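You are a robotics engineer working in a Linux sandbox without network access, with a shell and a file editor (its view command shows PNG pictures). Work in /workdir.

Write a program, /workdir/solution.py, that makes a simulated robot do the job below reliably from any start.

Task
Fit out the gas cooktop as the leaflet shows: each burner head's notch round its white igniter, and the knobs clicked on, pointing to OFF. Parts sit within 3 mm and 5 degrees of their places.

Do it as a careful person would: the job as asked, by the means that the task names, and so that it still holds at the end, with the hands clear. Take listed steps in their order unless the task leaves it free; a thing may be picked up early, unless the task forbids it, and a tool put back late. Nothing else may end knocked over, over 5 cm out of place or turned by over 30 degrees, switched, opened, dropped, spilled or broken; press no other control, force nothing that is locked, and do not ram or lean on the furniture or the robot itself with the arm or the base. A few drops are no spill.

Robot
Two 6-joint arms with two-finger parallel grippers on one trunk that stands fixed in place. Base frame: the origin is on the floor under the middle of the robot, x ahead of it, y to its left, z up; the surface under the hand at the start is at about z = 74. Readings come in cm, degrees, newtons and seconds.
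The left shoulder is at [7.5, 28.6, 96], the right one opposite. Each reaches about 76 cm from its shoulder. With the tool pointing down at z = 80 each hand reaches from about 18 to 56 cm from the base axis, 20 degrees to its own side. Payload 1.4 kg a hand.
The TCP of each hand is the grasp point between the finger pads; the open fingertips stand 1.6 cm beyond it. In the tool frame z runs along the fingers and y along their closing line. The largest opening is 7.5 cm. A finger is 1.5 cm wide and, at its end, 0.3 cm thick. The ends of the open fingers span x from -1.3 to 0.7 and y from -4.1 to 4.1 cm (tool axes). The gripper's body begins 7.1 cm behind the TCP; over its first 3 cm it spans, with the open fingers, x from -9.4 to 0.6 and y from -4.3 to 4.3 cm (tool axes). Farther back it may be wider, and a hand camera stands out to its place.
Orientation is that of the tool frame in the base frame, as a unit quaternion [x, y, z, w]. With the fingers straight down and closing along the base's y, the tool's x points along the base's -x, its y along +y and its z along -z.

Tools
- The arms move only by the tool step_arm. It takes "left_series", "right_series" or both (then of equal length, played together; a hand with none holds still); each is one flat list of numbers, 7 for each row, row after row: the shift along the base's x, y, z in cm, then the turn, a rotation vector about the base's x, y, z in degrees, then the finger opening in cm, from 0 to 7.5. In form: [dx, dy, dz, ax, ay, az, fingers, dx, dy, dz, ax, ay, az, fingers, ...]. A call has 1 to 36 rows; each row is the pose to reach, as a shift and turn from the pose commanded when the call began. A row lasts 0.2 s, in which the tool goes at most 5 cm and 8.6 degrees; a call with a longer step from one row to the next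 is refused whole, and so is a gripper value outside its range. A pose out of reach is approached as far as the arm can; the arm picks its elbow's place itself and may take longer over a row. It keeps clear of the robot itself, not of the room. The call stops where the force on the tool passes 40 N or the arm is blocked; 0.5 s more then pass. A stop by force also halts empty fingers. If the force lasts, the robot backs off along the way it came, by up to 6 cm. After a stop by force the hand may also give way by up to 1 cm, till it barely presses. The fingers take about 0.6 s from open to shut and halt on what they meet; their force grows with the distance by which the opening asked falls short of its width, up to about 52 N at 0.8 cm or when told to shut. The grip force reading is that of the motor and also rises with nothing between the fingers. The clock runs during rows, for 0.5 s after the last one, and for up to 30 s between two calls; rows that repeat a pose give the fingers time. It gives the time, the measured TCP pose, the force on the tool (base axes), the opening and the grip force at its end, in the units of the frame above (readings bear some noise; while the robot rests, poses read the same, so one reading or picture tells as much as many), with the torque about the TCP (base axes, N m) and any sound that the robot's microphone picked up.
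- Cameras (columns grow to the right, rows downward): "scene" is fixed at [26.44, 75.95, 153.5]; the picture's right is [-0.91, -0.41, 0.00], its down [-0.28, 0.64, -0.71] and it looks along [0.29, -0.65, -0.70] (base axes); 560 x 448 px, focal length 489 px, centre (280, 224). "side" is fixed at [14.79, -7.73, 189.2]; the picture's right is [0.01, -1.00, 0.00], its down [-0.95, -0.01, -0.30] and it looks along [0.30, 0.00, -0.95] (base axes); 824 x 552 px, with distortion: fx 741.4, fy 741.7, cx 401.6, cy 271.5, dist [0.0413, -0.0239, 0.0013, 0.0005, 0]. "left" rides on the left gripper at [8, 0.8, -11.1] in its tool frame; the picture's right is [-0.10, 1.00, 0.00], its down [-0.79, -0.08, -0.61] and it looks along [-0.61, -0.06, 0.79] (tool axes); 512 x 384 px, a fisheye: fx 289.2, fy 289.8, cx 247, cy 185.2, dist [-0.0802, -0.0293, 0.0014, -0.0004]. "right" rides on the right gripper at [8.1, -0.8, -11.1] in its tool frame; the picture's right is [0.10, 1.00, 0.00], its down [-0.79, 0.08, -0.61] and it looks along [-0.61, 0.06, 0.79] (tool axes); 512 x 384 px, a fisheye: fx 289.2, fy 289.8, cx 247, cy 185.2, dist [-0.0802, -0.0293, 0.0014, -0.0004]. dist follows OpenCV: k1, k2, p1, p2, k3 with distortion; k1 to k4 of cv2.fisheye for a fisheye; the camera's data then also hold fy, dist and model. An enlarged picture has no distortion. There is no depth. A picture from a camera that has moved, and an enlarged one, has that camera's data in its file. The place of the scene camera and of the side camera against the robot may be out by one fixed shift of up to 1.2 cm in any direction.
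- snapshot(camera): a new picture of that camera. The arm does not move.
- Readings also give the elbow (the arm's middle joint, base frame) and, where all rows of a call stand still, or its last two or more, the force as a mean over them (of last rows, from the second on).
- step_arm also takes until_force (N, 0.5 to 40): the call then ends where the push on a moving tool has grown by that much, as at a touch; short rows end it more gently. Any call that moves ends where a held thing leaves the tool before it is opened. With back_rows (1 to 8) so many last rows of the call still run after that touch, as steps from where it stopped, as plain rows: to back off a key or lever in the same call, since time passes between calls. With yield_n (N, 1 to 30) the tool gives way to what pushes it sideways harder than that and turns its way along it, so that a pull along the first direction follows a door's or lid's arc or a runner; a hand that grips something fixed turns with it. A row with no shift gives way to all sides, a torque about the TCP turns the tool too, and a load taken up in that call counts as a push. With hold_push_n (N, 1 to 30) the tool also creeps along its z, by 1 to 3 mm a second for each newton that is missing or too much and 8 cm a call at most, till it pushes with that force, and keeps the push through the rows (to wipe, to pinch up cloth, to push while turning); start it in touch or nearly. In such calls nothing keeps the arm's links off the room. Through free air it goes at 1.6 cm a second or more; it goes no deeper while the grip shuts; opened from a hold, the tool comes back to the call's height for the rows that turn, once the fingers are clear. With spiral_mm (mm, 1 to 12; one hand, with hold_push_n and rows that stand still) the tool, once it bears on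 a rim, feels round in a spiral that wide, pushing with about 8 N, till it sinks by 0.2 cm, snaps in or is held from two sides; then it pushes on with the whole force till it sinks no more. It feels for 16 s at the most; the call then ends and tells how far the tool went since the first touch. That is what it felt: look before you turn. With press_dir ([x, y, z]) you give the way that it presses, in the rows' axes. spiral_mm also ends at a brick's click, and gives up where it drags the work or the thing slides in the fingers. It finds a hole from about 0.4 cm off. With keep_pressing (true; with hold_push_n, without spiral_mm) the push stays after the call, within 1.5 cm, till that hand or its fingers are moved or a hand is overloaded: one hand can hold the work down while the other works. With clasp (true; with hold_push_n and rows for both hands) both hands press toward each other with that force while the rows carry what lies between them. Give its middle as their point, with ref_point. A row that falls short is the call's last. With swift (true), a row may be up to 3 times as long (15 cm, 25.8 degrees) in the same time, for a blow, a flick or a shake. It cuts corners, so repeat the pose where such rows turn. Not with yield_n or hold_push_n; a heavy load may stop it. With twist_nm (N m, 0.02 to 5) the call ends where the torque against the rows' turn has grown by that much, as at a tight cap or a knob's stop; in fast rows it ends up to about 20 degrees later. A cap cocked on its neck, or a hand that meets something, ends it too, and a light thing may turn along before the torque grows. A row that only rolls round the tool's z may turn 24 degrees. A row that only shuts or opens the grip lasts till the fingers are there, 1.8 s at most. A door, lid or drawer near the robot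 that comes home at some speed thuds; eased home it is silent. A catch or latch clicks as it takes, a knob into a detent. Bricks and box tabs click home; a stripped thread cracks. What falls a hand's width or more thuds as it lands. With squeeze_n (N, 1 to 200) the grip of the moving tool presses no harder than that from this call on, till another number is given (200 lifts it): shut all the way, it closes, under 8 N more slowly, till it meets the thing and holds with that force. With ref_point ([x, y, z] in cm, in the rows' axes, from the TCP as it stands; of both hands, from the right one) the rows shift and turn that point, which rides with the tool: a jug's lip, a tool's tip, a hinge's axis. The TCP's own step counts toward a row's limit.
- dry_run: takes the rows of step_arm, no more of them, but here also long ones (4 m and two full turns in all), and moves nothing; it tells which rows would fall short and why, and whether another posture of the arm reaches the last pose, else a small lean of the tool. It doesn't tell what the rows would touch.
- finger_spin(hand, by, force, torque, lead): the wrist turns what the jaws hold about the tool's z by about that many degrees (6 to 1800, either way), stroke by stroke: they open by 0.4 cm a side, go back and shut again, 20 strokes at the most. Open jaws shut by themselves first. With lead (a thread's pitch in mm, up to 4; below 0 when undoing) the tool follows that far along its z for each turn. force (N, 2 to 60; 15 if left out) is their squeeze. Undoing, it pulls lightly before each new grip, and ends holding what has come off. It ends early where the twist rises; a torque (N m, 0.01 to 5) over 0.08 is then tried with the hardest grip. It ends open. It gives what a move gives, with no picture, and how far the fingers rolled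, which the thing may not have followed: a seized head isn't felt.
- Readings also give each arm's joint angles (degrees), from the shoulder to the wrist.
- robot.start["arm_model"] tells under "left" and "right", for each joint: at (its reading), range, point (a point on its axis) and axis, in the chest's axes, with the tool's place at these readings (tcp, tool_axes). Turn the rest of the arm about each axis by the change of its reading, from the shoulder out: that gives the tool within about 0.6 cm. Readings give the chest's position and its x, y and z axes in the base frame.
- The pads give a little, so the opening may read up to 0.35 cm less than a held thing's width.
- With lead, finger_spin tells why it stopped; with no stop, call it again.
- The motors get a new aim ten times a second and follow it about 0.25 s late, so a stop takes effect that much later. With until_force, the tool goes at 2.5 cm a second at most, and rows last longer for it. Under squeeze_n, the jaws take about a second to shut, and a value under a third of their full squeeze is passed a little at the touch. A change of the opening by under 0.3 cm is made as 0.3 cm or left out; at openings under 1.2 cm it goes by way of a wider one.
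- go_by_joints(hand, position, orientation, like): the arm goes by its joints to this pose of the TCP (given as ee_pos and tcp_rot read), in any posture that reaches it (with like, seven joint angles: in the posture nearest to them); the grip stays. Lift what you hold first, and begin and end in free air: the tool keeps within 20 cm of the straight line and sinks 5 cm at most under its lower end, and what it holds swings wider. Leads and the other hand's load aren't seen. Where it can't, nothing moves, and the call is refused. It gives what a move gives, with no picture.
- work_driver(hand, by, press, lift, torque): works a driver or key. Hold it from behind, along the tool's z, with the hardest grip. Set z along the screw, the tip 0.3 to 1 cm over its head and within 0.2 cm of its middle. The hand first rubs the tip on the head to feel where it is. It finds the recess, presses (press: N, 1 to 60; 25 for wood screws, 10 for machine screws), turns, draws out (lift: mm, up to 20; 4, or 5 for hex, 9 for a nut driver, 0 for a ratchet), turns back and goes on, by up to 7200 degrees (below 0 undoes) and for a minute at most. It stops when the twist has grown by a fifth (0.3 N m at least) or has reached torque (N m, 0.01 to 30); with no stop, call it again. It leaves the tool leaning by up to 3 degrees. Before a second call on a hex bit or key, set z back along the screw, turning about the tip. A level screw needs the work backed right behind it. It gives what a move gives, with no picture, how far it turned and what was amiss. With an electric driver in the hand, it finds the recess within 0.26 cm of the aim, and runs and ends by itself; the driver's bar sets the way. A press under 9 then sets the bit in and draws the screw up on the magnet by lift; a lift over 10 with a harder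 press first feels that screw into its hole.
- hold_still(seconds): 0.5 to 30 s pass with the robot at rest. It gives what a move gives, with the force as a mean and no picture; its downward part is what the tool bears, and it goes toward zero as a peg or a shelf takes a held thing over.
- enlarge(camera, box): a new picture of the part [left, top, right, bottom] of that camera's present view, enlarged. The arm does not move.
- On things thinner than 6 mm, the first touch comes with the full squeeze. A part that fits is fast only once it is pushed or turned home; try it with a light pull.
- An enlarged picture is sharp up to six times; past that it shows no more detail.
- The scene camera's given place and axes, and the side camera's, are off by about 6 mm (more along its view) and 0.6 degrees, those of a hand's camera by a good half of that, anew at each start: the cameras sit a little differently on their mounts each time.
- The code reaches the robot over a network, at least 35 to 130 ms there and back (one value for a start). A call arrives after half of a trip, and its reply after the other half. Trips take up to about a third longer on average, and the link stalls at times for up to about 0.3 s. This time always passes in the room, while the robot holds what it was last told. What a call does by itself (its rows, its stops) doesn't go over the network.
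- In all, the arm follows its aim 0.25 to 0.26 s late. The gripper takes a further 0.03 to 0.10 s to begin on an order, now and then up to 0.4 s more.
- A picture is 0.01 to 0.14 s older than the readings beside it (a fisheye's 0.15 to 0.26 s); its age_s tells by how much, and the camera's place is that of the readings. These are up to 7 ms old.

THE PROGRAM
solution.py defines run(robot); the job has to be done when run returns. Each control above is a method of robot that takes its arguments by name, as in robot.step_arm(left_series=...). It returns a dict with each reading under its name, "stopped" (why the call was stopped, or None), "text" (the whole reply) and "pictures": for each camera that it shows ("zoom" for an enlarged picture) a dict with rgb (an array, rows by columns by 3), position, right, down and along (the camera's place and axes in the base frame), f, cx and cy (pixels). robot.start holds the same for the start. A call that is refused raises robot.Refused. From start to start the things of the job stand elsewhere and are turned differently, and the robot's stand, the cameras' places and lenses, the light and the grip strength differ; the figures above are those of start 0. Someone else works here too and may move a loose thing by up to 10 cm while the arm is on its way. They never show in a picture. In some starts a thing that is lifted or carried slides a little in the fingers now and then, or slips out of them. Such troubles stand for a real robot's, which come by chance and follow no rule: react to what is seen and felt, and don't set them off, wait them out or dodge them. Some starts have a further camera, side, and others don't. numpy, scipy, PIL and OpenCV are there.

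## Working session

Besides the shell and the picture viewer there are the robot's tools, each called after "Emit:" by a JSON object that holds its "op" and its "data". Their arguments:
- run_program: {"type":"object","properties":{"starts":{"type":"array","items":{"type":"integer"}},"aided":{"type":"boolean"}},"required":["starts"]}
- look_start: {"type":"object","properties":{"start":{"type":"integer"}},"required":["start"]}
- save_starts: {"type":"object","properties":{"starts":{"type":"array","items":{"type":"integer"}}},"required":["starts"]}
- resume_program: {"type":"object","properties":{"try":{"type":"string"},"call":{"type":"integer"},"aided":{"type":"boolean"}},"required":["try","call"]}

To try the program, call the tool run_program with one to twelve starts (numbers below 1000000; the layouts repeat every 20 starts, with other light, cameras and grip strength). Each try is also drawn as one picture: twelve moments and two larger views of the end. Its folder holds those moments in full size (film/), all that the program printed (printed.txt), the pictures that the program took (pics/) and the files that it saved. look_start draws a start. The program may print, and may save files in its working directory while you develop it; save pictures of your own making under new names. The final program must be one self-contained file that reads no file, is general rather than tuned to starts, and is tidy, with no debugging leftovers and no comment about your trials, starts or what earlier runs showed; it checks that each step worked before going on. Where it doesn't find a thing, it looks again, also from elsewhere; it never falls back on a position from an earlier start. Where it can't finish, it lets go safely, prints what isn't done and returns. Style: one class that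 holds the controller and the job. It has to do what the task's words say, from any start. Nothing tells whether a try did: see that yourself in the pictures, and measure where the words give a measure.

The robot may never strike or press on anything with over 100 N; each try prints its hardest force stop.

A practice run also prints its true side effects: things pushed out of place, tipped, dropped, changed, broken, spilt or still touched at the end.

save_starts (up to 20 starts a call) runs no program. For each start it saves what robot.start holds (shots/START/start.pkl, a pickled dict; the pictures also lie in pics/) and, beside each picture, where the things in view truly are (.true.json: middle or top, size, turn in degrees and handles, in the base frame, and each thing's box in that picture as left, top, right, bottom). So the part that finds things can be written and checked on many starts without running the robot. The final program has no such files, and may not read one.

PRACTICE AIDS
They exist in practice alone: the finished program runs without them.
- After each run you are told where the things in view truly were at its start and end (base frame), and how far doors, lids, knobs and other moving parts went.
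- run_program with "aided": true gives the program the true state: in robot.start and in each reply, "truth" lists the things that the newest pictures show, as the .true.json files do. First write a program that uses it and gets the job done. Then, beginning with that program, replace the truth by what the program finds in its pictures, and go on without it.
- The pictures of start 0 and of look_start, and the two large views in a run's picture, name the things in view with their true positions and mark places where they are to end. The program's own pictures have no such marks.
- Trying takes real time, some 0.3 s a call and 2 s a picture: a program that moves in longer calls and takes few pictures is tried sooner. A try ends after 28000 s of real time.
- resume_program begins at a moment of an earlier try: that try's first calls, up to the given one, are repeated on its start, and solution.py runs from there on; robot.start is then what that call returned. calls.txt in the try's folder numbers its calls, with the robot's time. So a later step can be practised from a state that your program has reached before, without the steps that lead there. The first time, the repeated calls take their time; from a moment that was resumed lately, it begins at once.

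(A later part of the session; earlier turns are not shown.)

```bash
cd /workdir && sed -n 1,480p src/g_job.py
```

```text
# ---------------------------------------------------------------------------------------------
# The robot and its job
# ---------------------------------------------------------------------------------------------

# Doubts: the errors to expect along (cm) and about (degrees) a shape's axes.
ROUGH = np.array([1.0, 1.0, 1.0, 3.0, 3.0, 3.0])
FINE = np.array([0.3, 0.3, 0.3, 1.5, 1.5, 1.5])
CLOSE = np.array([0.25, 0.25, 0.25, 0.3, 0.3, 0.3])
IN_GRIP = np.array([0.25, 0.25, 0.25, 5.0, 5.0, 3.0])
FALLEN = np.array([1.2, 1.2, 1.2, 8.0, 8.0, 8.0])
ON_TABLE = np.array([0.4, 0.4, 0.1, 1.0, 1.0, 2.0])

TILES = [(x, y, TABLE) for x in (32, 54, 76) for y in range(-55, 56, 22)]
FREE_SPOTS = [(x, y, TABLE) for x in range(28, 57, 4) for y in range(-42, 43, 6)]
TABLE_BLOCK = np.array([(0, 0, 200, 200, 0, TABLE, 0)], float)
TRAVEL_ROOM = 2.5
SEEN, TRUSTED = 4.0, 8.0    # evidence for how a notch or pointer is turned


class CooktopJob:
    """Drives the two arms, one at a time, and fits out the cooktop.

    Steps raise RuntimeError when they find that they did not work; `fill` then recovers and
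    plans afresh from what the cameras show.
    """

    def __init__(self, robot):
        self.robot = robot
        self.reading = robot.start
        self.lenses = robot.start["pictures"]
        self.room_cameras = [name for name in ("side", "scene") if name in self.lenses]
        self.mounts = {hand: inverse(self.read_pose(hand)) @ camera_frame(self.lenses[hand])
                       for hand in SIDES}
        self.camera_fixes = {name: np.eye(4) for name in self.lenses}
        self.registered = set()
        self.arm_error = {hand: np.eye(4) for hand in SIDES}
        self.known_errors = {hand: [] for hand in SIDES}
        self.opening = {hand: WIDEST for hand in SIDES}
        self.parked = set()
        self.held = None
        self.sounds = []

        self.cooktop, self.leaflet, self.strip = map(self.new_thing, (COOKTOP, LEAFLET, STRIP))
        self.seats = []
        for kinds, height, depth in ((HEADS, 0.07, 1.0), (RINGS, 2.07, 0.5), (CAPS, 2.77, 0.6),
                                     (dict.fromkeys(BURNERS, GRATE), 0.0, 0.36)):
            for size, (y, _) in BURNERS.items():
                below = self.seats[-2] if len(self.seats) >= 2 else None
                self.add_seat(kinds[size], f"the {size} burner", (0, y, height), depth, below)
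        for size, (x, y) in zip(BURNERS, STEMS):
            self.add_seat(KNOB, f"the {size} burner's stem", (x, y, 0.1), 1.3, None)
        self.parts = [self.new_thing(seat.kind) for seat in self.seats]

    @staticmethod
    def new_thing(kind):
        """`trust` is the evidence for a thing's turn; `lost` and `fallen` say how to seek it."""
        return SimpleNamespace(kind=kind, pose=None, trust=0.0, seat=None, lost=False, fallen=False,
                               set_downs=0, failed_grasps=[])

    def add_seat(self, kind, place, position, depth, below):
        """A part engages with its seat over the last `depth` cm, and needs the seat `below` filled."""
        self.seats.append(SimpleNamespace(kind=kind, place=place, offset=pose(position),
                                          depth=depth, below=below))

    # ----- Moving ---------------------------------------------------------------------------

    def read_pose(self, hand):
        rotation = Rotation.from_quat(self.reading[hand + "_tcp_rot"]).as_matrix()
        return pose(self.reading[hand + "_ee_pos"], rotation)

    def tool(self, hand):
        """Where the tool truly is: its reading, corrected by what the camera last measured."""
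        read, error = self.read_pose(hand), self.arm_error[hand]
        return pose(read[:3, 3] + error[:3, 3], error[:3, :3] @ read[:3, :3])

    @staticmethod
    def as_read(frames, error):
        """What an arm with this error reads when its tool is truly in the given poses."""
        result = np.array(frames)
        result[..., :3, 3] -= error[:3, 3]
        result[..., :3, :3] = error[:3, :3].T @ result[..., :3, :3]
        return result

    def error_near(self, hand, frame):
        known = self.known_errors[hand] or [(frame, np.eye(4))]
        return min(known, key=lambda entry: pose_distance(entry[0], frame))[1]

    def correct_arm(self, hand, seen, actual):
        """Take note that the hand's camera saw at `seen` what actually is at `actual`."""
        tool, read = actual @ inverse(seen) @ self.tool(hand), self.read_pose(hand)
        error = pose(tool[:3, 3] - read[:3, 3], tool[:3, :3] @ read[:3, :3].T)
        others = [entry for entry in self.known_errors[hand] if pose_distance(entry[0], tool) > 10]
        self.arm_error[hand], self.known_errors[hand] = error, others + [(tool, error)]

    def play(self, hand, frames, **options):
        """Run through poses, given as the arm reads them, and come to rest on the last.

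        An arm that is nearly stretched takes longer to settle.
        """
        self.parked.discard(hand)
        origin = self.read_pose(hand)
        for first in range(0, len(frames), 24):
            batch = frames[first:first + 24]
            pause = batch[-1:] * (1 if joint_room(hand, batch[-1]) > 12 else 4)
            rows = [[*(frame[:3, 3] - origin[:3, 3]), *turn_of(frame[:3, :3] @ origin[:3, :3].T),
                     self.opening[hand]] for frame in batch + pause]
            self.reading = self.robot.step_arm(**{hand + "_series": np.ravel(rows).tolist()},
                                               **options)
            self.sounds.append(str(self.reading.get("heard")))
            if self.reading["stopped"]:
                raise RuntimeError(f"the {hand} arm was stopped: {self.reading['stopped']}")
            origin = batch[-1]

    def go(self, hand, goal, **options):
        target = self.as_read(goal, self.arm_error[hand])
        self.play(hand, line_between(self.read_pose(hand), target), **options)

    def nudge(self, hand, shift, **options):
        self.go(hand, shifted(self.tool(hand), shift), **options)

    def come_down(self, hand, goal):
        """Come down on a nearby pose after a small detour that is the same each time.

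        The joints' friction and play then repeat, so that small corrections take full effect.
        """
        target = self.as_read(goal, self.arm_error[hand])
        inward = (shoulder(hand) - target[:3, 3]) * [1, 1, 0]
        inward /= norm(inward)
        above = shifted(target, 1.2 * UP)
        aside = pose(above[:3, 3] + 0.7 * inward + 0.7 * np.cross(UP, inward),
                     turn(-2 * UP) @ above[:3, :3])
        self.play(hand, [*line_between(self.read_pose(hand), aside), aside, above, above,
                         blend(above, target, 0.6), target])

    def set_opening(self, hand, opening):
        if opening != self.opening[hand]:
            self.opening[hand] = opening
            self.play(hand, [self.read_pose(hand)])

    def obstacles(self, leave_out=()):
        things = [self.cooktop, self.leaflet, self.strip, *self.parts]
        blocks = [blocks_of(thing) for thing in things
                  if thing.pose is not None and all(thing is not other for other in leave_out)]
        return np.vstack([CHASSIS, *blocks, TABLE_BLOCK])

    def route(self, hand, goal, error):
        """The lowest short way to above a pose: a level swing, drawn in at its ends if need be.

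        Gives the poses of the swing and the height above the goal at which the tool is still clear.
        """
        start, blocks = self.tool(hand), self.obstacles([self.held])
        body = np.vstack([finger_points(self.reading[hand + "_gripper_width"]), bulk_points()])
        if self.held:
            body = np.vstack([body, apply(inverse(self.held.grasp), outline_points(self.held.kind))])
        best = None
        for pulls in itertools.product((0, 9, 18), repeat=2):
            inward = [(shoulder(hand) - end[:3, 3]) * [1, 1, 0] for end in (start, goal)]
            stops = [start, *(shifted(end, way * pull / norm(way))
                              for end, way, pull in zip((start, goal), inward, pulls) if pull), goal]
            frames = np.array([start] + [frame for a, b in zip(stops, stops[1:])
                                         for frame in arc_between(hand, a, b)])
            beside, above = gaps(spread_over(frames, body), blocks)
            lift = np.where(beside < 2.0, TRAVEL_ROOM - above, -np.inf).max((1, 2))
            floor = frames[:, 2, 3] + lift
            frames[:, 2, 3] = np.maximum(frames[:, 2, 3], floor.max())
            room = joint_room(hand, self.as_read(frames[1:], error)).min()
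            cost = floor.max() + 0.3 * len(frames) + 3 * max(0, 2 - room)
            if best is None or cost < best[0]:
                best = cost, list(frames), max(lift[-1], 0)
        return best[1:]

    def travel(self, hand, goal):
        """Go to a pose, or to as low above it as is safe without looking."""
        error = self.error_near(hand, goal)
        frames, hover = self.route(hand, goal, error)
        for _ in range(3):
            if frames[0][2, 3] > self.tool(hand)[2, 3] + 0.5:
                self.go(hand, frames[0])
        errors = [self.arm_error[hand], error]
        self.play(hand, [blend(*(self.as_read(frame, each) for each in errors), index / (len(frames) - 1))
                         for index, frame in enumerate(frames)][1:])
        self.arm_error[hand] = error
        for _ in range(2):
            if pose_distance(self.tool(hand), shifted(goal, UP * hover)) > 0.9:
                self.go(hand, shifted(goal, UP * hover))
        if pose_distance(self.tool(hand), shifted(goal, UP * hover)) > 2.5:
            raise RuntimeError(f"the {hand} arm does not get there")

    def park(self, *hands):
        for hand in hands:
            if hand not in self.parked:
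                self.travel(hand, tool_pose((14, 58 * SIDES[hand], 97), 70 * SIDES[hand], 0))
                self.parked.add(hand)

    def take_turn(self, hand):
        """Make room for one arm to work."""
        self.park("left" if hand == "right" else "right")

    # ----- Looking --------------------------------------------------------------------------

    def camera_correction(self, camera):
        """The motion that takes a camera's reported frame to its true one."""
        if camera in SIDES:
            return self.tool(camera) @ self.camera_fixes[camera] @ inverse(self.read_pose(camera))
        return self.camera_fixes[camera]

    def camera_pose(self, camera):
        reported = (self.read_pose(camera) @ self.mounts[camera] if camera in SIDES
                    else camera_frame(self.lenses[camera]))
        return self.camera_correction(camera) @ reported

    def pixels_of(self, camera, points):
        return lens_pixels(self.lenses[camera], apply(inverse(self.camera_pose(camera)), points))

    def in_view(self, camera, point):
        pixel = self.pixels_of(camera, [point])[0]
        return bool(np.all((pixel > 0) & (pixel < self.lenses[camera]["rgb"].shape[1::-1])))

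    def photograph(self, camera, points=None, subject=None):
        """An enlarged view of some points, or else of all that lies round a hand's fingers.

        Whatever may hide the subject is noted in the view.
        """
        lens = self.lenses[camera]
        size = np.array(lens["rgb"].shape[1::-1])
        if points is None:
            middle, half = np.array([lens["cx"], lens["cy"] - 30]), np.array([150, 150])
        else:
            pixels = np.clip(self.pixels_of(camera, points), 0, size)
            middle = (pixels.min(0) + pixels.max(0)) / 2
            half = np.ptp(pixels, axis=0) / 2
            half = np.minimum(np.maximum(half.max() if camera in SIDES else half, size / 12),
                              size.min() / 2 if camera in SIDES else size / 2)
        middle = np.clip(middle, half, size - half)
        box = np.r_[middle - half, middle + half].tolist()
        picture = self.robot.enlarge(camera=camera, box=box)["pictures"]["zoom"]
        frame = self.camera_correction(camera) @ camera_frame(picture)
        return make_view(picture, frame, self.screens(camera, subject))

    def screens(self, camera, subject):
        """The shapes that may come between a camera and its subject."""
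        screens = []
        if camera in SIDES:
            gripper = gripper_shape(self.reading[camera + "_gripper_width"])[1]
            screens.append((gripper, self.tool(camera)))
        if self.cooktop.pose is not None and subject is not self.cooktop:
            screens.append((COOKTOP_BODY, self.cooktop.pose))
        for part in self.parts:
            if part is self.held and part is not subject:
                screens.append((part.kind.shape, self.held_pose()))
            elif part is not subject and part.pose is not None and self.over_cooktop(part.pose):
                screens.append((part.kind.shape, part.pose))
        return screens

    def over_cooktop(self, frame):
        return gaps(frame[:3, 3], blocks_of(self.cooktop)[:1])[0].min() == 0

    def held_pose(self):
        return self.tool(self.held.hand) @ inverse(self.held.grasp)

    def calibrate_camera(self, hand):
        """Measure where a hand's camera sits by its view of the fingers against the table."""
        for heading in (0, 25, -25):
            self.travel(hand, tool_pose((26, 36 * SIDES[hand], 91), heading * SIDES[hand], 0))
            fingers = gripper_shape(self.reading[hand + "_gripper_width"])[0]
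            tool = self.tool(hand)
            view = self.photograph(hand, apply(tool, box_corners((-1, -5, -1.5), (1, 5, 3))))
            view.screens = []
            fit = find(view, fingers, tool, [0.4, 0.4, 0.4, 0.3, 0.3, 0.3])
            if fit.score > 0.55:
                self.camera_fixes[hand] = inverse(fit.pose) @ tool
                return

    def register(self, camera):
        """Find the cooktop from afar, and correct the camera's place by it."""
        centre = (58, 0, TABLE + PLATE)
        shape = COOKTOP_OUTLINE.shape
        guess = self.cooktop.pose
        if guess is None:
            plan = plan_view(self.photograph(camera, square(centre, 40)), centre, 42, 7)
            leads = [lead for yaw in range(-24, 25, 4)
                     for lead in scan(plan, shape, level_pose(centre, yaw), 22, 1)]
            if not leads:
                return False
            guess = max(leads, key=lambda lead: lead[0])[1]
        view = self.photograph(camera, around(shape, guess, 4), self.cooktop)
        doubt = [1.8, 1.8, 1.8, *([3, 3, 3] if camera in SIDES else [0.7, 0.7, 1.5])]
        fit = find(view, shape, guess, doubt, 120 if camera in SIDES else 40)
        if fit.score < 0.45:
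            return False
        if self.cooktop.pose is None:
            self.cooktop.pose = level_pose((*fit.pose[:2, 3], TABLE + PLATE), yaw_of(fit.pose))
        if camera in SIDES:
            self.correct_arm(camera, fit.pose, self.cooktop.pose)
        else:
            self.camera_fixes[camera] = (self.cooktop.pose @ inverse(fit.pose)
                                         @ self.camera_fixes[camera])
        self.registered.add(camera)
        return True

    def locate_leaflet(self, camera):
        guess = self.cooktop.pose @ pose((13, 0, -PLATE))
        view = self.photograph(camera, around(LEAFLET.shape, guess, 5))
        fit = find(view, LEAFLET.shape, guess, [2.5, 2, 0.1, 0.3, 0.5, 5], 80)
        if fit.score > 0.45 and fit.count > 100:
            self.leaflet.pose = fit.pose

    @staticmethod
    def fit_part(view, kind, guess, doubt, tries, trust=0.0):
        """Fit a part. A notch or pointer is sought all round it, and weighed against earlier looks."""
        doubt = doubt * [1, 1, 1, 1, 1, 1 if kind.yaws else 0.001]
        fit = find(view, kind.shape, guess, doubt, tries)
        fit.trust = trust if kind.yaws == [0] else np.inf
        if kind.yaws == [0] and fit.score > 0.3:
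            frame, evidence = best_yaw(view, kind.shape, fit.pose)
            change = yaw_of(inverse(guess) @ frame)
            agrees = abs(change) < 15
            if evidence > (SEEN if agrees else np.clip(trust, SEEN, TRUSTED)):
                prior = guess @ level_pose((0, 0, 0), change)
                fit = refine(view, kind.shape, frame, prior, doubt, (2.5, 1.5, 1.0))
                fit.trust = max(evidence, trust * agrees)
        return fit

    def grounded(self, view, kind, frame, fallen):
        """Slide a fitted pose along the line of sight till the thing rests on table or plate."""
        if lean_of(frame) < 6 or not fallen:
            middle = apply(frame, kind.shape.middle)
            frame = level_pose(middle, yaw_of(frame)) @ pose(-kind.shape.middle)
        foot, middle = height_span(kind.shape, frame)[0], apply(frame, kind.shape.middle)
        ground = TABLE + PLATE * (fallen and self.over_cooktop(frame))
        if fallen and foot > ground + 1:
            return frame
        return shifted(frame, along_sight(view, middle, middle[2] + ground - foot) - middle)

    def examine(self, camera, thing, guess, fallen=False, trust=0.0):
        """Look closely for a thing near a pose. Gives the fit, unless it is poor or another's."""
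        kind = thing.kind
        view = self.photograph(camera, around(kind.shape, guess, 1.5), thing)
        doubt = FALLEN if fallen else ON_TABLE * ([1, 1, 6, 2, 2, 1] if camera in SIDES else 1)
        if fallen and self.over_cooktop(guess):
            middle = apply(guess, kind.shape.middle)
            guess = shifted(guess, along_sight(view, middle, middle[2] + PLATE + 1) - middle)
        fit = self.fit_part(view, kind, guess, doubt, 60 if fallen else 8, trust)
        if fit.score < CLEAR:
            return None
        for rival in ROUND_KINDS if kind.is_round and not fallen else []:
            start = along_sight(view, apply(fit.pose, kind.shape.middle),
                                fit.pose[2, 3] + rival.shape.middle[2]) - rival.shape.middle
            if rival is not kind and merit(self.fit_part(view, rival, pose(start), doubt, 3)) > merit(fit):
                return None
        fit.pose, fit.fallen = self.grounded(view, kind, fit.pose, fallen), fallen
        return None if self.is_taken(thing, fit.pose) else fit

    def is_taken(self, thing, frame):
        """Tell whether another part is known to be in a place; a part may lie on a seated one."""
        middle = apply(frame, thing.kind.shape.middle)
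        return any(norm(middle - apply(other.pose, other.kind.shape.middle)) < 2
                   for other in self.parts if other is not thing and other.pose is not None
                   and not other.lost and (other.kind is thing.kind or not other.seat))

    def follow_leads(self, camera, plans, thing, fallen):
        """Examine the places where a thing is likeliest to stand, or to have fallen; give the fits."""
        shape, fits, tried = thing.kind.shape, [], []
        leads = [lead for centre, plan in plans for rotation in postures(thing.kind, fallen)
                 for lead in scan(plan, shape, resting(shape, centre, rotation), 12.5, 8)]
        barred = np.vstack([blocks_of(self.leaflet), blocks_of(self.cooktop)[:0 if fallen else 1]])
        for score, frame in sorted(leads, key=lambda lead: -lead[0]):
            middle = apply(frame, shape.middle)
            if gaps(middle, barred)[0].min() == 0 or self.is_taken(thing, frame) or any(
                    norm(middle - place) < 2 and axis @ frame[:3, 2] > 0.8 for place, axis in tried):
                continue
            tried.append((middle, frame[:3, 2]))
            fits += filter(None, [self.examine(camera, thing, frame, fallen)])
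            if (fits and not fallen) or score < 0.2 or len(tried) == 7:
                break
        return fits

    def survey(self, camera, centres, things):
        """Seek things in a camera's view of square tiles. Gives those that were not found."""
        plans = [(centre, plan_view(self.photograph(camera, square(centre, 19)), centre, 24, 10))
                 for centre in centres if self.in_view(camera, centre)]
        missing = []
        for thing in things:
            fits = self.follow_leads(camera, plans, thing, False)
            if thing.fallen and not any(fit.score > 0.75 and fit.trust > TRUSTED for fit in fits):
                fits += self.follow_leads(camera, plans, thing, True)
            if fits:
                best = max(fits, key=lambda fit: fit.score - 0.06 * fit.fallen)
                thing.pose, thing.trust = best.pose, best.trust
                thing.lost, thing.fallen = False, best.fallen
            else:
                missing.append(thing)
        return missing

    def lookout(self, hand, heading, tilt):
        """Raise a hand to where its camera overlooks the table."""
        heading *= SIDES[hand]
        self.take_turn(hand)
        self.travel(hand, tool_pose(shoulder(hand) + turn(UP * heading) @ [32, 0, 8], heading, tilt))

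    def search(self, things):
        """Seek things all over the table, with one camera after another."""
        self.park(*SIDES)
        for camera in self.room_cameras:
            if things and (camera in self.registered or self.register(camera)):
                things = self.survey(camera, TILES, things)
        for heading, tilt in ((-35, 40), (10, 40), (-40, 5), (15, 5)):
            for hand in SIDES:
                if any(thing is not self.strip for thing in things):
                    self.lookout(hand, heading, tilt)
                    self.register(hand)
                    things = self.survey(hand, TILES, things)

    def overseers(self):
        return [camera for camera in self.room_cameras if camera in self.registered]

    def unconfirmed(self, parts):
        """Those parts that no room camera sees where they are thought to be."""
        for camera in self.overseers():
            known = [part for part in parts if not part.lost]
            if known:
                view = self.photograph(camera, np.vstack([around(part.kind.shape, part.pose, 2)
                                                          for part in known]))
            for part in known:
                view.screens = self.screens(camera, part)
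                if refine(view, part.kind.shape, part.pose, part.pose, ON_TABLE).score > 0.45:
                    parts = [other for other in parts if other is not part]
        return parts

    def check_table(self):
        """Make sure that the loose parts still lie where they were, and seek those that do not."""
        doubtful = self.unconfirmed(self.loose_parts())
        if doubtful and self.parked != set(SIDES):
            self.park(*SIDES)
            doubtful = self.unconfirmed(doubtful)
        for part in doubtful:
            place = [(*part.pose[:2, 3], TABLE)]
            if all(self.survey(camera, place, [part]) for camera in self.overseers()) and part.lost:
                part.pose = None
        missing = [part for part in self.parts if part.pose is None]
        if missing:
            self.search(missing)
        for part, camera in itertools.product(self.loose_parts(), self.overseers()[::-1]):
            if part.trust < TRUSTED and not part.fallen:
                fit = self.examine(camera, part, part.pose, trust=part.trust)
                if fit and fit.trust > part.trust:
                    part.pose, part.trust = fit.pose, fit.trust

    def check_seats(self):
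        """With the hands clear, make sure that the topmost parts still sit in their seats."""
        self.park(*SIDES)
        covered = [seat.below for seat in self.seats if self.is_filled(seat) and seat.kind is not GRATE]
        topmost = [part for part in self.parts
                   if part.seat and all(part.seat is not seat for seat in covered)]
        for part in topmost if self.overseers() else ():
            if self.unconfirmed([part]):
                part.seat, part.lost, part.fallen = None, True, True

    def sight_cooktop(self, hand, doubt, view=None):
        """Measure the hand against the cooktop, in a new view or a given one; tell if that worked."""
        view = view or self.photograph(hand)
        view.screens = self.screens(hand, self.cooktop)
        fit = find(view, COOKTOP.shape, self.cooktop.pose, doubt, 100 if doubt is ROUGH else 8)
        if fit.score < 0.4 or fit.count < 40:
            return False
        self.correct_arm(hand, fit.pose, self.cooktop.pose)
        return True

    def behind_plate(self, hand, part):
        """Tell whether the cooktop hides most of a part from a hand's camera."""
        back = inverse(self.cooktop.pose)
        return hidden(COOKTOP_BODY, apply(back @ part.pose, part.kind.shape.points),
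                      apply(back, self.camera_pose(hand)[:3, 3])).mean() > 0.5

    def sight_part(self, hand, part, doubts, limit=1.0):
        """Measure the hand against a part at rest; tell if it is seen within `limit` of its place.

        A part on the cooktop is itself measured against the cooktop.
```

```bash
cd /workdir && sed -n 480,980p src/g_job.py
```

```text
        A part on the cooktop is itself measured against the cooktop.
        """
        kind, before, looks = part.kind, part.pose, []
        on_cooktop = self.over_cooktop(before)
        for doubt in doubts:
            margin = max(0.3 + 2.5 * doubt[0], 2.2 * on_cooktop)
            view = self.photograph(hand, around(kind.shape, before, margin), part)
            fit = self.fit_part(view, kind, before, doubt, 20 if doubt is FINE else 100, part.trust)
            if convincing(fit, before) and (on_cooktop or norm((fit.pose - before)[:2, 3]) < limit):
                looks.append((fit, view))
            if fit.score > CLEAR:
                break
        if not looks:
            return False
        fit, view = max(looks, key=lambda look: look[0].score)
        part.pose, part.trust, in_tool = fit.pose, fit.trust, inverse(self.tool(hand)) @ fit.pose
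        if on_cooktop and (self.sight_cooktop(hand, FINE, view) or self.sight_cooktop(hand, ROUGH)):
            part.pose = self.tool(hand) @ in_tool
            return True
        if part.fallen:
            part.pose = shifted(fit.pose, apply(before - fit.pose, kind.shape.middle))
        else:
            part.pose = before @ level_pose((0, 0, 0), yaw_of(inverse(before) @ fit.pose))
        self.correct_arm(hand, fit.pose, part.pose)
        return True

    def sight_held(self, seat_pose=None):
        """Measure how the held part sits in the fingers. Gives the view that was used."""
        self.check_grip()
        part, guess, tool = self.held, self.held_pose(), self.tool(self.held.hand)
        points = around(part.kind.shape, guess, 0.8)
        if seat_pose is not None:
            points = np.vstack([points, around(part.kind.shape, seat_pose, 2.2)])
        view = self.photograph(part.hand, points, part)
        fit = self.fit_part(view, part.kind, guess, IN_GRIP, 25, part.trust)
        if not convincing(fit, guess):
            wide = self.photograph(part.hand, around(part.kind.shape, guess, 2.5), part)
            tips = shifted(tool, 1.2 * tool[:3, 2])
            swung = [tips @ pose(rotation=turn([0, angle, 0])) @ inverse(tips) @ guess
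                     for angle in range(-90, 91, 30)]
            fit = max((self.fit_part(wide, part.kind, each, 2.5 * IN_GRIP, 150, part.trust)
                       for each in swung), key=lambda fit: fit.score)
        if not convincing(fit, guess):
            raise RuntimeError(f"the {part.kind.name} is not seen in the fingers")
        part.grasp, part.trust = inverse(fit.pose) @ tool, fit.trust
        return view

    def sight_both(self, goal):
        """Measure the held part and the cooktop in one view; tell if the cooktop was seen."""
        view, hand = self.sight_held(goal), self.held.hand
        return self.sight_cooktop(hand, CLOSE, view) or self.sight_cooktop(hand, ROUGH)

    # ----- Planning -------------------------------------------------------------------------

    def seat_pose(self, seat):
        return self.cooktop.pose @ seat.offset

    def is_filled(self, seat):
        return any(part.seat is seat for part in self.parts)

    def loose_parts(self):
        return [part for part in self.parts if part.pose is not None and not part.seat]

    def tool_costs(self, kind, centre, tools, blocks):
        """What speaks against tool poses at a part whose foot is at `centre`; first axis: hand."""
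        room = np.array([np.minimum(*(joint_room(hand, self.as_read(
            pose(UP * rise) @ tools, self.error_near(hand, pose(centre)))) for rise in (0, 4)))
            for hand in SIDES])
        beside, above = gaps(centre, blocks)
        under = (norm(blocks[:, :2] - centre[:2]) < 2.9) & (blocks[:, 2] == 0) & (above > -2.1)
        reached = room.max(0) > 0
        free = np.zeros(tools.shape[:-2])
        free[reached] = clearance(tools[reached], opening_for(kind), blocks[(beside < 22) & ~under])
        costs = 10 * np.exp((3 - np.maximum(room, 0)) / 8) + 10 * np.exp((0.3 - free) / 0.35)
        costs += 40 * (room < 3) + 10 * (free < 0.3)
        return np.where((room > 0) & (free > 0.15), costs, np.inf)

    def grasp_costs(self, kind, frame, blocks):
        """What speaks against each grasp, by hand, grip, heading and tilt, on a part in this pose."""
        return self.tool_costs(kind, frame[:3, 3], frame @ grasps_of(kind)[0], blocks)

    def pick_costs(self, part, blocks, grasps=None):
        """As grasp_costs, for a part where it lies; grasps that failed on it count against their like."""
        grasps, costs = grasps_of(part.kind) if grasps is None else (grasps, 0)
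        tools = part.pose @ grasps
        costs = costs + self.tool_costs(part.kind, part.pose[:3, 3], tools, blocks)
        for hand, tool in part.failed_grasps:
            costs[list(SIDES).index(hand)] += 8 * np.exp(-(pose_distance(tools, tool) / 4) ** 2)
        slant = abs(tools[..., 2, 1])
        return np.where(slant < (0.2 if part.kind.is_round else 0.4), costs + 20 * slant, np.inf)

    @staticmethod
    def free_spots(kind, blocks):
        radius = norm(outline_points(kind)).max()
        return [spot for spot in np.array(FREE_SPOTS)
                if spot[0] > 24 + radius and gaps(spot, blocks[:-1])[0].min() > radius + 2.5]

    def plan(self, part, seat, direct=True):
        """The next carry of a part: into its seat, or to a spot where it can be gripped anew."""
        kind, blocks, goal = part.kind, self.obstacles([part]), self.seat_pose(seat)
        grasps, grasp_cost = grasps_of(kind)
        source = self.pick_costs(part, blocks)
        if not np.isfinite(source).any():
            return self.plan_righting(part, blocks)
        best = SimpleNamespace(cost=np.inf)

        def by_turn(frame, steps):
            costs = self.grasp_costs(kind, frame, blocks)
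            return np.array([np.roll(costs, -step, axis=-2) for step in steps])

        def consider(costs, goals, final):
            index = np.unravel_index(np.argmin(costs), costs.shape)
            if costs[index] < best.cost:
                vars(best).update(cost=costs[index], part=part, goal=goals[index[0]], final=final,
                                  hand=list(SIDES)[index[1]], grasp=grasps[index[2:]])

        steps = [yaw // 10 for yaw in kind.yaws or HEADINGS]
        target = by_turn(goal, steps) + seating_costs(kind)
        if direct:
            consider(source + target, goal @ TURNS[steps], True)
        detour = 7 + 10 * part.set_downs
        for spot in self.free_spots(kind, blocks) if best.cost > detour + 2 else ():
            table = by_turn(pose(spot), range(len(TURNS)))
            rest = np.minimum((table + target.min(0) + grasp_cost).min((1, 2, 3, 4), keepdims=True),
                              60 + norm(spot - [36, 0, TABLE]))
            way = norm(spot - part.pose[:3, 3]) + norm(spot - goal[:3, 3])
            consider(source + table + rest + detour + 0.03 * way, pose(spot) @ TURNS, False)
        return best

    def plan_set_down(self, part, hand, grasp):
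        """Where a part, gripped like this, is best put on the table, as nearly upright as may be."""
        kind, blocks = part.kind, self.obstacles([part])
        tilt = np.degrees(np.arctan2(-grasp[2, 0], -grasp[2, 2]))
        leans = [turn(grasp[:3, 1] * np.sign(tilt) * lean)
                 for lean in np.arange(0, abs(tilt) + 1 if kind.is_round else 1, 6)]
        frames = np.array([TURNS @ resting(kind.shape, (0, 0, 0), each) for each in leans])
        best = SimpleNamespace(cost=np.inf)
        for spot in self.free_spots(kind, blocks):
            costs = self.tool_costs(kind, spot, pose(spot) @ frames @ grasp, blocks)
            costs = costs[list(SIDES).index(hand)] + 30 * np.arccos(frames[..., 2, 2].clip(-1, 1))
            costs += 0.1 * (norm(spot - part.pose[:3, 3]) + abs(spot[0] - 36))
            index = np.unravel_index(np.argmin(costs), costs.shape)
            if costs[index] < best.cost:
                best = SimpleNamespace(cost=costs[index], part=part, goal=pose(spot) @ frames[index],
                                       final=False, hand=hand, grasp=grasp)
        return best

    def plan_righting(self, part, blocks):
        """A carry that turns a part which has fallen over towards upright."""
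        best = SimpleNamespace(cost=np.inf)
        if part.kind.is_round and lean_of(part.pose) > 8:
            grasps = grasps_across(part.kind, part.pose)
            costs = self.pick_costs(part, blocks, grasps)
            ranks = costs + 30 * np.arccos(-grasps[:, 2, 2].clip(-1, 1))
            for hand, rank, cost in zip(SIDES, ranks, costs):
                move = self.plan_set_down(part, hand, grasps[np.argmin(rank)])
                move.cost += cost[np.argmin(rank)]
                best = min(best, move, key=lambda move: move.cost)
        return best

    def plan_clearing(self, part):
        return self.plan(part, next(seat for seat in self.seats if seat.kind is part.kind), False)

    def next_move(self, seat):
        """The carry that best serves to fill a seat."""
        parts = [part for part in self.loose_parts() if part.kind is seat.kind]
        others = [part for part in self.loose_parts() if part.kind is not seat.kind]
        twins = [other for other in self.seats
                 if other.kind is seat.kind and other is not seat and not self.is_filled(other)]

        def ease(part, leave_out=(), added=np.zeros((0, 7))):
            return self.pick_costs(part, np.vstack([added, self.obstacles([part, *leave_out])])).min()

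        def rank(part):
            ways = [norm((part.pose - self.seat_pose(each))[:3, 3]) for each in (seat, *twins)]
            return ways[0] - sum(ways[1:]) - 50 * self.over_cooktop(part.pose)

        filling = blocks_of(SimpleNamespace(kind=seat.kind, pose=self.seat_pose(seat)))
        moves = itertools.chain(
            (self.plan_clearing(other) for other in others
             if not other.set_downs and ease(other, added=filling) > ease(other) + 10),
            (self.plan(part, seat) for part in sorted(parts, key=rank)),
            (self.plan_clearing(other) for part in parts for other in others
             if ease(part, [other]) < ease(part)))
        return next((move for move in moves if np.isfinite(move.cost)), None)

    # ----- Handling -------------------------------------------------------------------------

    def aim(self, hand, part, doubts, limit=1.0):
        """Measure the hand against the part that it is to take, or else against the cooktop."""
        before = part.pose
        if self.behind_plate(hand, part):
            if not any(self.sight_cooktop(hand, doubt) for doubt in doubts) and doubts[0] is ROUGH:
                raise RuntimeError(f"nothing near the {part.kind.name} can be seen")
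        elif not self.sight_part(hand, part, doubts, limit):
            part.lost = True
            raise RuntimeError(f"the {part.kind.name} is not where it was")
        if norm(turn_of(inverse(before)[:3, :3] @ part.pose[:3, :3])) > 15:
            raise RuntimeError(f"the {part.kind.name} is turned otherwise than it seemed")

    def approach(self, hand, part, grasp):
        """Bring the open fingers over a part, and take a first look at it from there."""
        self.take_turn(hand)
        self.set_opening(hand, opening_for(part.kind))
        part.failed_grasps.append((hand, part.pose @ grasp))
        self.travel(hand, part.pose @ grasp)
        self.aim(hand, part, (ROUGH, 1.8 * ROUGH), 2 + len(part.failed_grasps))

    def pick(self, hand, part, grasp):
        """Bring the fingers down round a part by sight, and grip it."""
        for _ in range(3):
            tips = apply(part.pose @ grasp, finger_points(0))[:, 2].min()
            over = UP * (height_span(part.kind.shape, part.pose)[1] + 0.7 - tips)
            self.come_down(hand, shifted(part.pose @ grasp, over))
            self.aim(hand, part, (FINE, ROUGH))
            if pose_distance(self.tool(hand), shifted(part.pose @ grasp, over)) < 0.35:
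                break
        self.go(hand, part.pose @ grasp, until_force=15)
        self.aim(hand, part, (FINE, ROUGH))
        for _ in range(2):
            miss = (part.pose @ grasp - self.tool(hand))[:3, 3]
            if abs(miss[2]) > 0.12 or norm(miss) > 0.25:
                self.nudge(hand, miss)
        if pose_distance(self.tool(hand), part.pose @ grasp) > 0.7:
            raise RuntimeError(f"the fingers do not get round the {part.kind.name}")
        tucked_away = self.behind_plate(hand, part)
        if tucked_away:
            self.sink(hand, min(0.4, self.tip_height(hand) - part.pose[2, 3] - 0.35))
        part.hand, part.grasp = hand, inverse(part.pose) @ self.tool(hand)
        self.held = part
        self.set_opening(hand, 0.0)
        self.check_grip()
        self.draw_out(hand, tucked_away)
        self.sight_held()

    def draw_out(self, hand, tucked_away):
        """Slide the held part clear of the plate's overhanging edge, and lift it past that."""
        outline = apply(inverse(self.cooktop.pose) @ self.held_pose(), outline_points(self.held.kind))
        x, y, half_x, half_y = COOKTOP.blocks[0, :4]
        offsets = outline[:, :2] - [x, y]
        outside = abs(offsets) - [half_x, half_y]
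        point = np.argmin(outside.max(1))
        axis, way = np.argmax(outside[point]), max(0, 0.8 - outside[point].max())
        if (way or tucked_away) and not self.over_cooktop(self.held_pose()):
            away = self.cooktop.pose[:3, axis] * np.sign(offsets[point, axis])
            start = shifted(self.tool(hand), way * away)
            for rise, nod in ((0.3, 1), (0.4, 1), (1.8, 3), (3.0, 5), (4.5, 6)):
                goal = shifted(start, rise * UP) @ pose(rotation=turn([0, -nod * tucked_away, 0]))
                self.go(hand, goal, until_force=12)

    def check_grip(self):
        kind, opening = self.held.kind, self.reading[self.held.hand + "_gripper_width"]
        if not max(kind.width - 0.7, 0.2) < opening < kind.width + 0.3:
            raise RuntimeError(f"the {kind.name} is not in the fingers")

    def release(self):
        """Let go of the held part where it is, and draw the fingers up off it."""
        part, hand = self.held, self.held.hand
        part.pose, self.held = self.held_pose(), None
        self.set_opening(hand, opening_for(part.kind))
        self.raise_tips(hand, height_span(part.kind.shape, part.pose)[1] + 1.5)

    def tip_height(self, hand):
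        return apply(self.tool(hand), finger_points(0))[:, 2].min()

    def raise_tips(self, hand, height):
        for _ in range(4):
            if self.tip_height(hand) > height - 0.6:
                return
            self.nudge(hand, UP * (height - self.tip_height(hand)))
        raise RuntimeError(f"the {hand} hand does not rise")

    def force(self, hand):
        return np.array(self.reading[hand + "_contact_force"])

    def sink(self, hand, way):
        """Lower the hand in steps. Tells whether it went all the way; if not, it eases off."""
        top, rest, asked, sunk = self.read_pose(hand)[2, 3], self.force(hand), 0.0, 0.0
        while sunk < way - 0.06:
            step, before = np.clip(way - sunk + 0.08, 0.25, 0.5), sunk
            self.nudge(hand, -step * UP)
            asked, sunk = asked + step, top - self.read_pose(hand)[2, 3]
            push, lags = norm(self.force(hand) - rest), sunk - before < step / 2
            if push > 15 or norm(self.force(hand)) > 25 or lags and (push > 9 or asked - sunk > 0.6):
                self.nudge(hand, UP * max(0.1, asked - sunk - 0.1))
                return False
        return True

    def set_down(self, spot):
        """Stand the held part on the table, whose height is found by touch."""
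        part, hand = self.held, self.held.hand
        self.check_room(spot)
        self.travel(hand, spot @ part.grasp)
        self.sight_held()
        self.check_room(spot)
        self.come_down(hand, shifted(spot @ part.grasp, UP * 1.6))
        if self.sink(hand, 5):
            raise RuntimeError("the table does not take the part's weight")
        self.sight_held()
        landed = self.held_pose()
        foot = height_span(part.kind.shape, landed)[0]
        self.correct_arm(hand, landed, shifted(landed, UP * (TABLE - foot)))
        self.release()
        part.pose = level_pose((*part.pose[:2, 3], TABLE), yaw_of(part.pose))
        part.set_downs += 1
        part.failed_grasps.clear()
        part.lost = part.fallen = lean_of(spot) > 8 or not self.sight_part(hand, part, [FINE])

    def line_up(self, goal, height):
        """Bring the held part to a height straight over its goal, by sight."""
        part = self.held
        for attempt in range(6):
            target = matched(part.kind, goal, self.held_pose())
            self.check_room(target)
            self.come_down(part.hand, shifted(target @ part.grasp, UP * (height + 0.3 * (attempt == 0))))
            if not self.sight_both(goal):
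                raise RuntimeError("the cooktop is not seen past the held part")
            rise = self.held_pose()[2, 3] - goal[2, 3]
            miss = misfit(part.kind, self.held_pose(), shifted(target, UP * rise))
            if miss < (0.09 if part.kind.is_round else 0.16) + 0.03 * attempt:
                return
        if miss > 0.45:
            raise RuntimeError(f"the {part.kind.name} cannot be lined up")

    def check_room(self, goal):
        """A part that has shifted in the fingers may leave arm or gripper no room at its goal."""
        part, tool = self.held, goal @ self.held.grasp
        blocks = self.obstacles([part])
        aside = (norm(blocks[:, :2] - goal[:2, 3]) > 2.9) | (blocks[:, 2] > 0)
        if (clearance(tool, part.kind.width, blocks[aside]) <= 0
                or joint_room(part.hand, self.as_read(tool, self.error_near(part.hand, tool))) < -8):
            raise RuntimeError(f"the {part.kind.name} has shifted too far in the fingers")

    def lower(self, goal):
        """Lower the held part onto its goal as far as it follows; give how high it stays."""
        self.sink(self.held.hand, self.held_pose()[2, 3] - goal[2, 3])
        self.sight_both(goal)
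        return self.held_pose()[2, 3] - goal[2, 3]

    def press_home(self, goal):
        """Push the held knob down, a little harder each time, till it clicks; then ease off."""
        hand = self.held.hand
        top, way = self.read_pose(hand)[2, 3], 0.0
        while "snap" not in str(self.sounds) and way < 5:
            step = 0.35 if norm(self.force(hand)) < 18 else 0.15
            way += step
            if not self.attempt(self.nudge, hand, -step * UP):
                break
        else:
            self.nudge(hand, UP * max(0, way - (top - self.read_pose(hand)[2, 3]) / 2))
        if "snap" not in str(self.sounds):
            if not self.sight_both(goal) or self.held_pose()[2, 3] - goal[2, 3] > 0.08:
                raise RuntimeError("the knob does not click on")

    def insert(self, seat, goal):
        """Put the held part into its seat by sight, let go, and look how it sits."""
        part, hand = self.held, self.held.hand
        self.check_room(goal)
        self.travel(hand, goal @ part.grasp)
        self.sight_held()
        if part.trust < SEEN:
            raise RuntimeError(f"it is not seen how the {part.kind.name} is turned")
        if not (self.sight_cooktop(hand, ROUGH) or self.sight_cooktop(hand, 1.8 * ROUGH)):
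            raise RuntimeError("the cooktop is not seen past the held part")
        for _ in range(3):
            self.line_up(goal, seat.depth + 0.35)
            self.sounds.clear()
            if self.lower(goal) < (0.8 if part.kind is KNOB else 0.2):
                break
            self.raise_tips(hand, self.tip_height(hand) + seat.depth + 1)
        else:
            part.trust = 0.0
            raise RuntimeError(f"the {part.kind.name} does not go in")
        if part.kind is KNOB:
            self.press_home(goal)
        self.release()
        part.lost = part.fallen = not self.sight_part(hand, part, (FINE, ROUGH))
        self.note_seated(part, seat)

    def note_seated(self, part, seat):
        """Count a part as seated if it was last seen within the job's tolerances of its place."""
        for yaw in seat.kind.yaws or [0]:
            goal = matched(seat.kind, self.seat_pose(seat) @ level_pose((0, 0, 0), yaw), part.pose)
            if (part.kind is seat.kind and not part.lost and misfit(part.kind, part.pose, goal) < 0.28
                    and abs(yaw_of(inverse(goal) @ part.pose)) < 4):
                part.seat, part.fallen = seat, False

    def put_aside(self):
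        part = self.held
        self.check_grip()
        part.pose = self.held_pose()
        move = self.plan_set_down(part, part.hand, part.grasp)
        if np.isfinite(move.cost):
            self.set_down(move.goal)

    def recover(self):
        """After a step went wrong: put down what is held, and draw the hands up clear of the work."""
        for step in (self.put_aside, self.give_up_held):
            if self.held:
                self.attempt(step)
        for hand in SIDES:
            if hand not in self.parked:
                self.attempt(self.back_off, hand)

    def give_up_held(self):
        """Let go of a part that has slipped or cannot be carried on, as low down as may be."""
        part = self.held
        part.lost = part.fallen = True
        try:
            if self.reading[part.hand + "_gripper_width"] > 0.2:
                self.sink(part.hand, 20)
        finally:
            self.release()

    def back_off(self, hand):
        """Rise over whatever lies near, even a part that has fallen on top of it."""
        beside, above = gaps(self.tool(hand)[:3, 3], self.obstacles())
        near = self.tool(hand)[2, 3] - above[beside < 5].min()
        self.raise_tips(hand, min(near, TABLE + 12) + 3)

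    # ----- The job --------------------------------------------------------------------------

    def attempt(self, step, *arguments):
        """Run a step and tell whether it went through."""
        try:
            step(*arguments)
        except (RuntimeError, ValueError, self.robot.Refused) as trouble:
            print("Trouble:", trouble)
            return False
        return True

    def insist(self, step, *arguments):
        """Run a step, and again after recovering if it fails. Tells whether it went through."""
        for _ in range(3):
            if self.attempt(step, *arguments):
                return True
            self.recover()
        return False

    def prepare(self):
        """Calibrate the cameras and find the cooktop, the parts and what stands in the way."""
        for hand in SIDES:
            self.calibrate_camera(hand)
            self.park(hand)
        for camera in self.room_cameras:
            if self.register(camera) and self.leaflet.pose is None:
                self.locate_leaflet(camera)
        for hand in SIDES:
            for heading, tilt in ((-35, 45), (-25, 30), (-45, 55)):
                self.lookout(hand, heading, tilt)
                if self.register(hand):
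                    if self.leaflet.pose is None:
                        self.locate_leaflet(hand)
                    break
        if self.cooktop.pose is None:
            raise RuntimeError("the cooktop was not found")
        if self.leaflet.pose is None:
            self.leaflet.pose = self.cooktop.pose @ pose((10, 0, -PLATE))
        self.search([thing for thing in (self.strip, *self.parts) if thing.pose is None])

    def carry(self, seat):
        """Make the carry that best serves to fill a seat."""
        self.check_table()
        move = self.next_move(seat)
        if move is None:
            raise RuntimeError(f"no {seat.kind.name} is within reach for {seat.place}")
        self.approach(move.hand, move.part, move.grasp)
        self.note_seated(move.part, seat)
        if not move.part.seat:
            self.pick(move.hand, move.part, move.grasp)
            if move.final:
                self.insert(seat, move.goal)
            else:
                self.set_down(move.goal)

    def fill(self, seat):
        for _ in range(10):
            if self.is_filled(seat):
                return
            if not self.attempt(self.carry, seat):
                self.recover()

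    def run(self):
        for _ in range(2 if self.insist(self.prepare) else 0):
            for seat in self.seats:
                if seat.below is None or self.is_filled(seat.below):
                    self.fill(seat)
            self.insist(self.check_seats)
            if all(part.seat for part in self.parts):
                return
        self.insist(self.park, *SIDES)
        for seat in self.seats:
            if not self.is_filled(seat):
                print(f"Not done: {seat.place} has no {seat.kind.name}.")


def run(robot):
    CooktopJob(robot).run()
```

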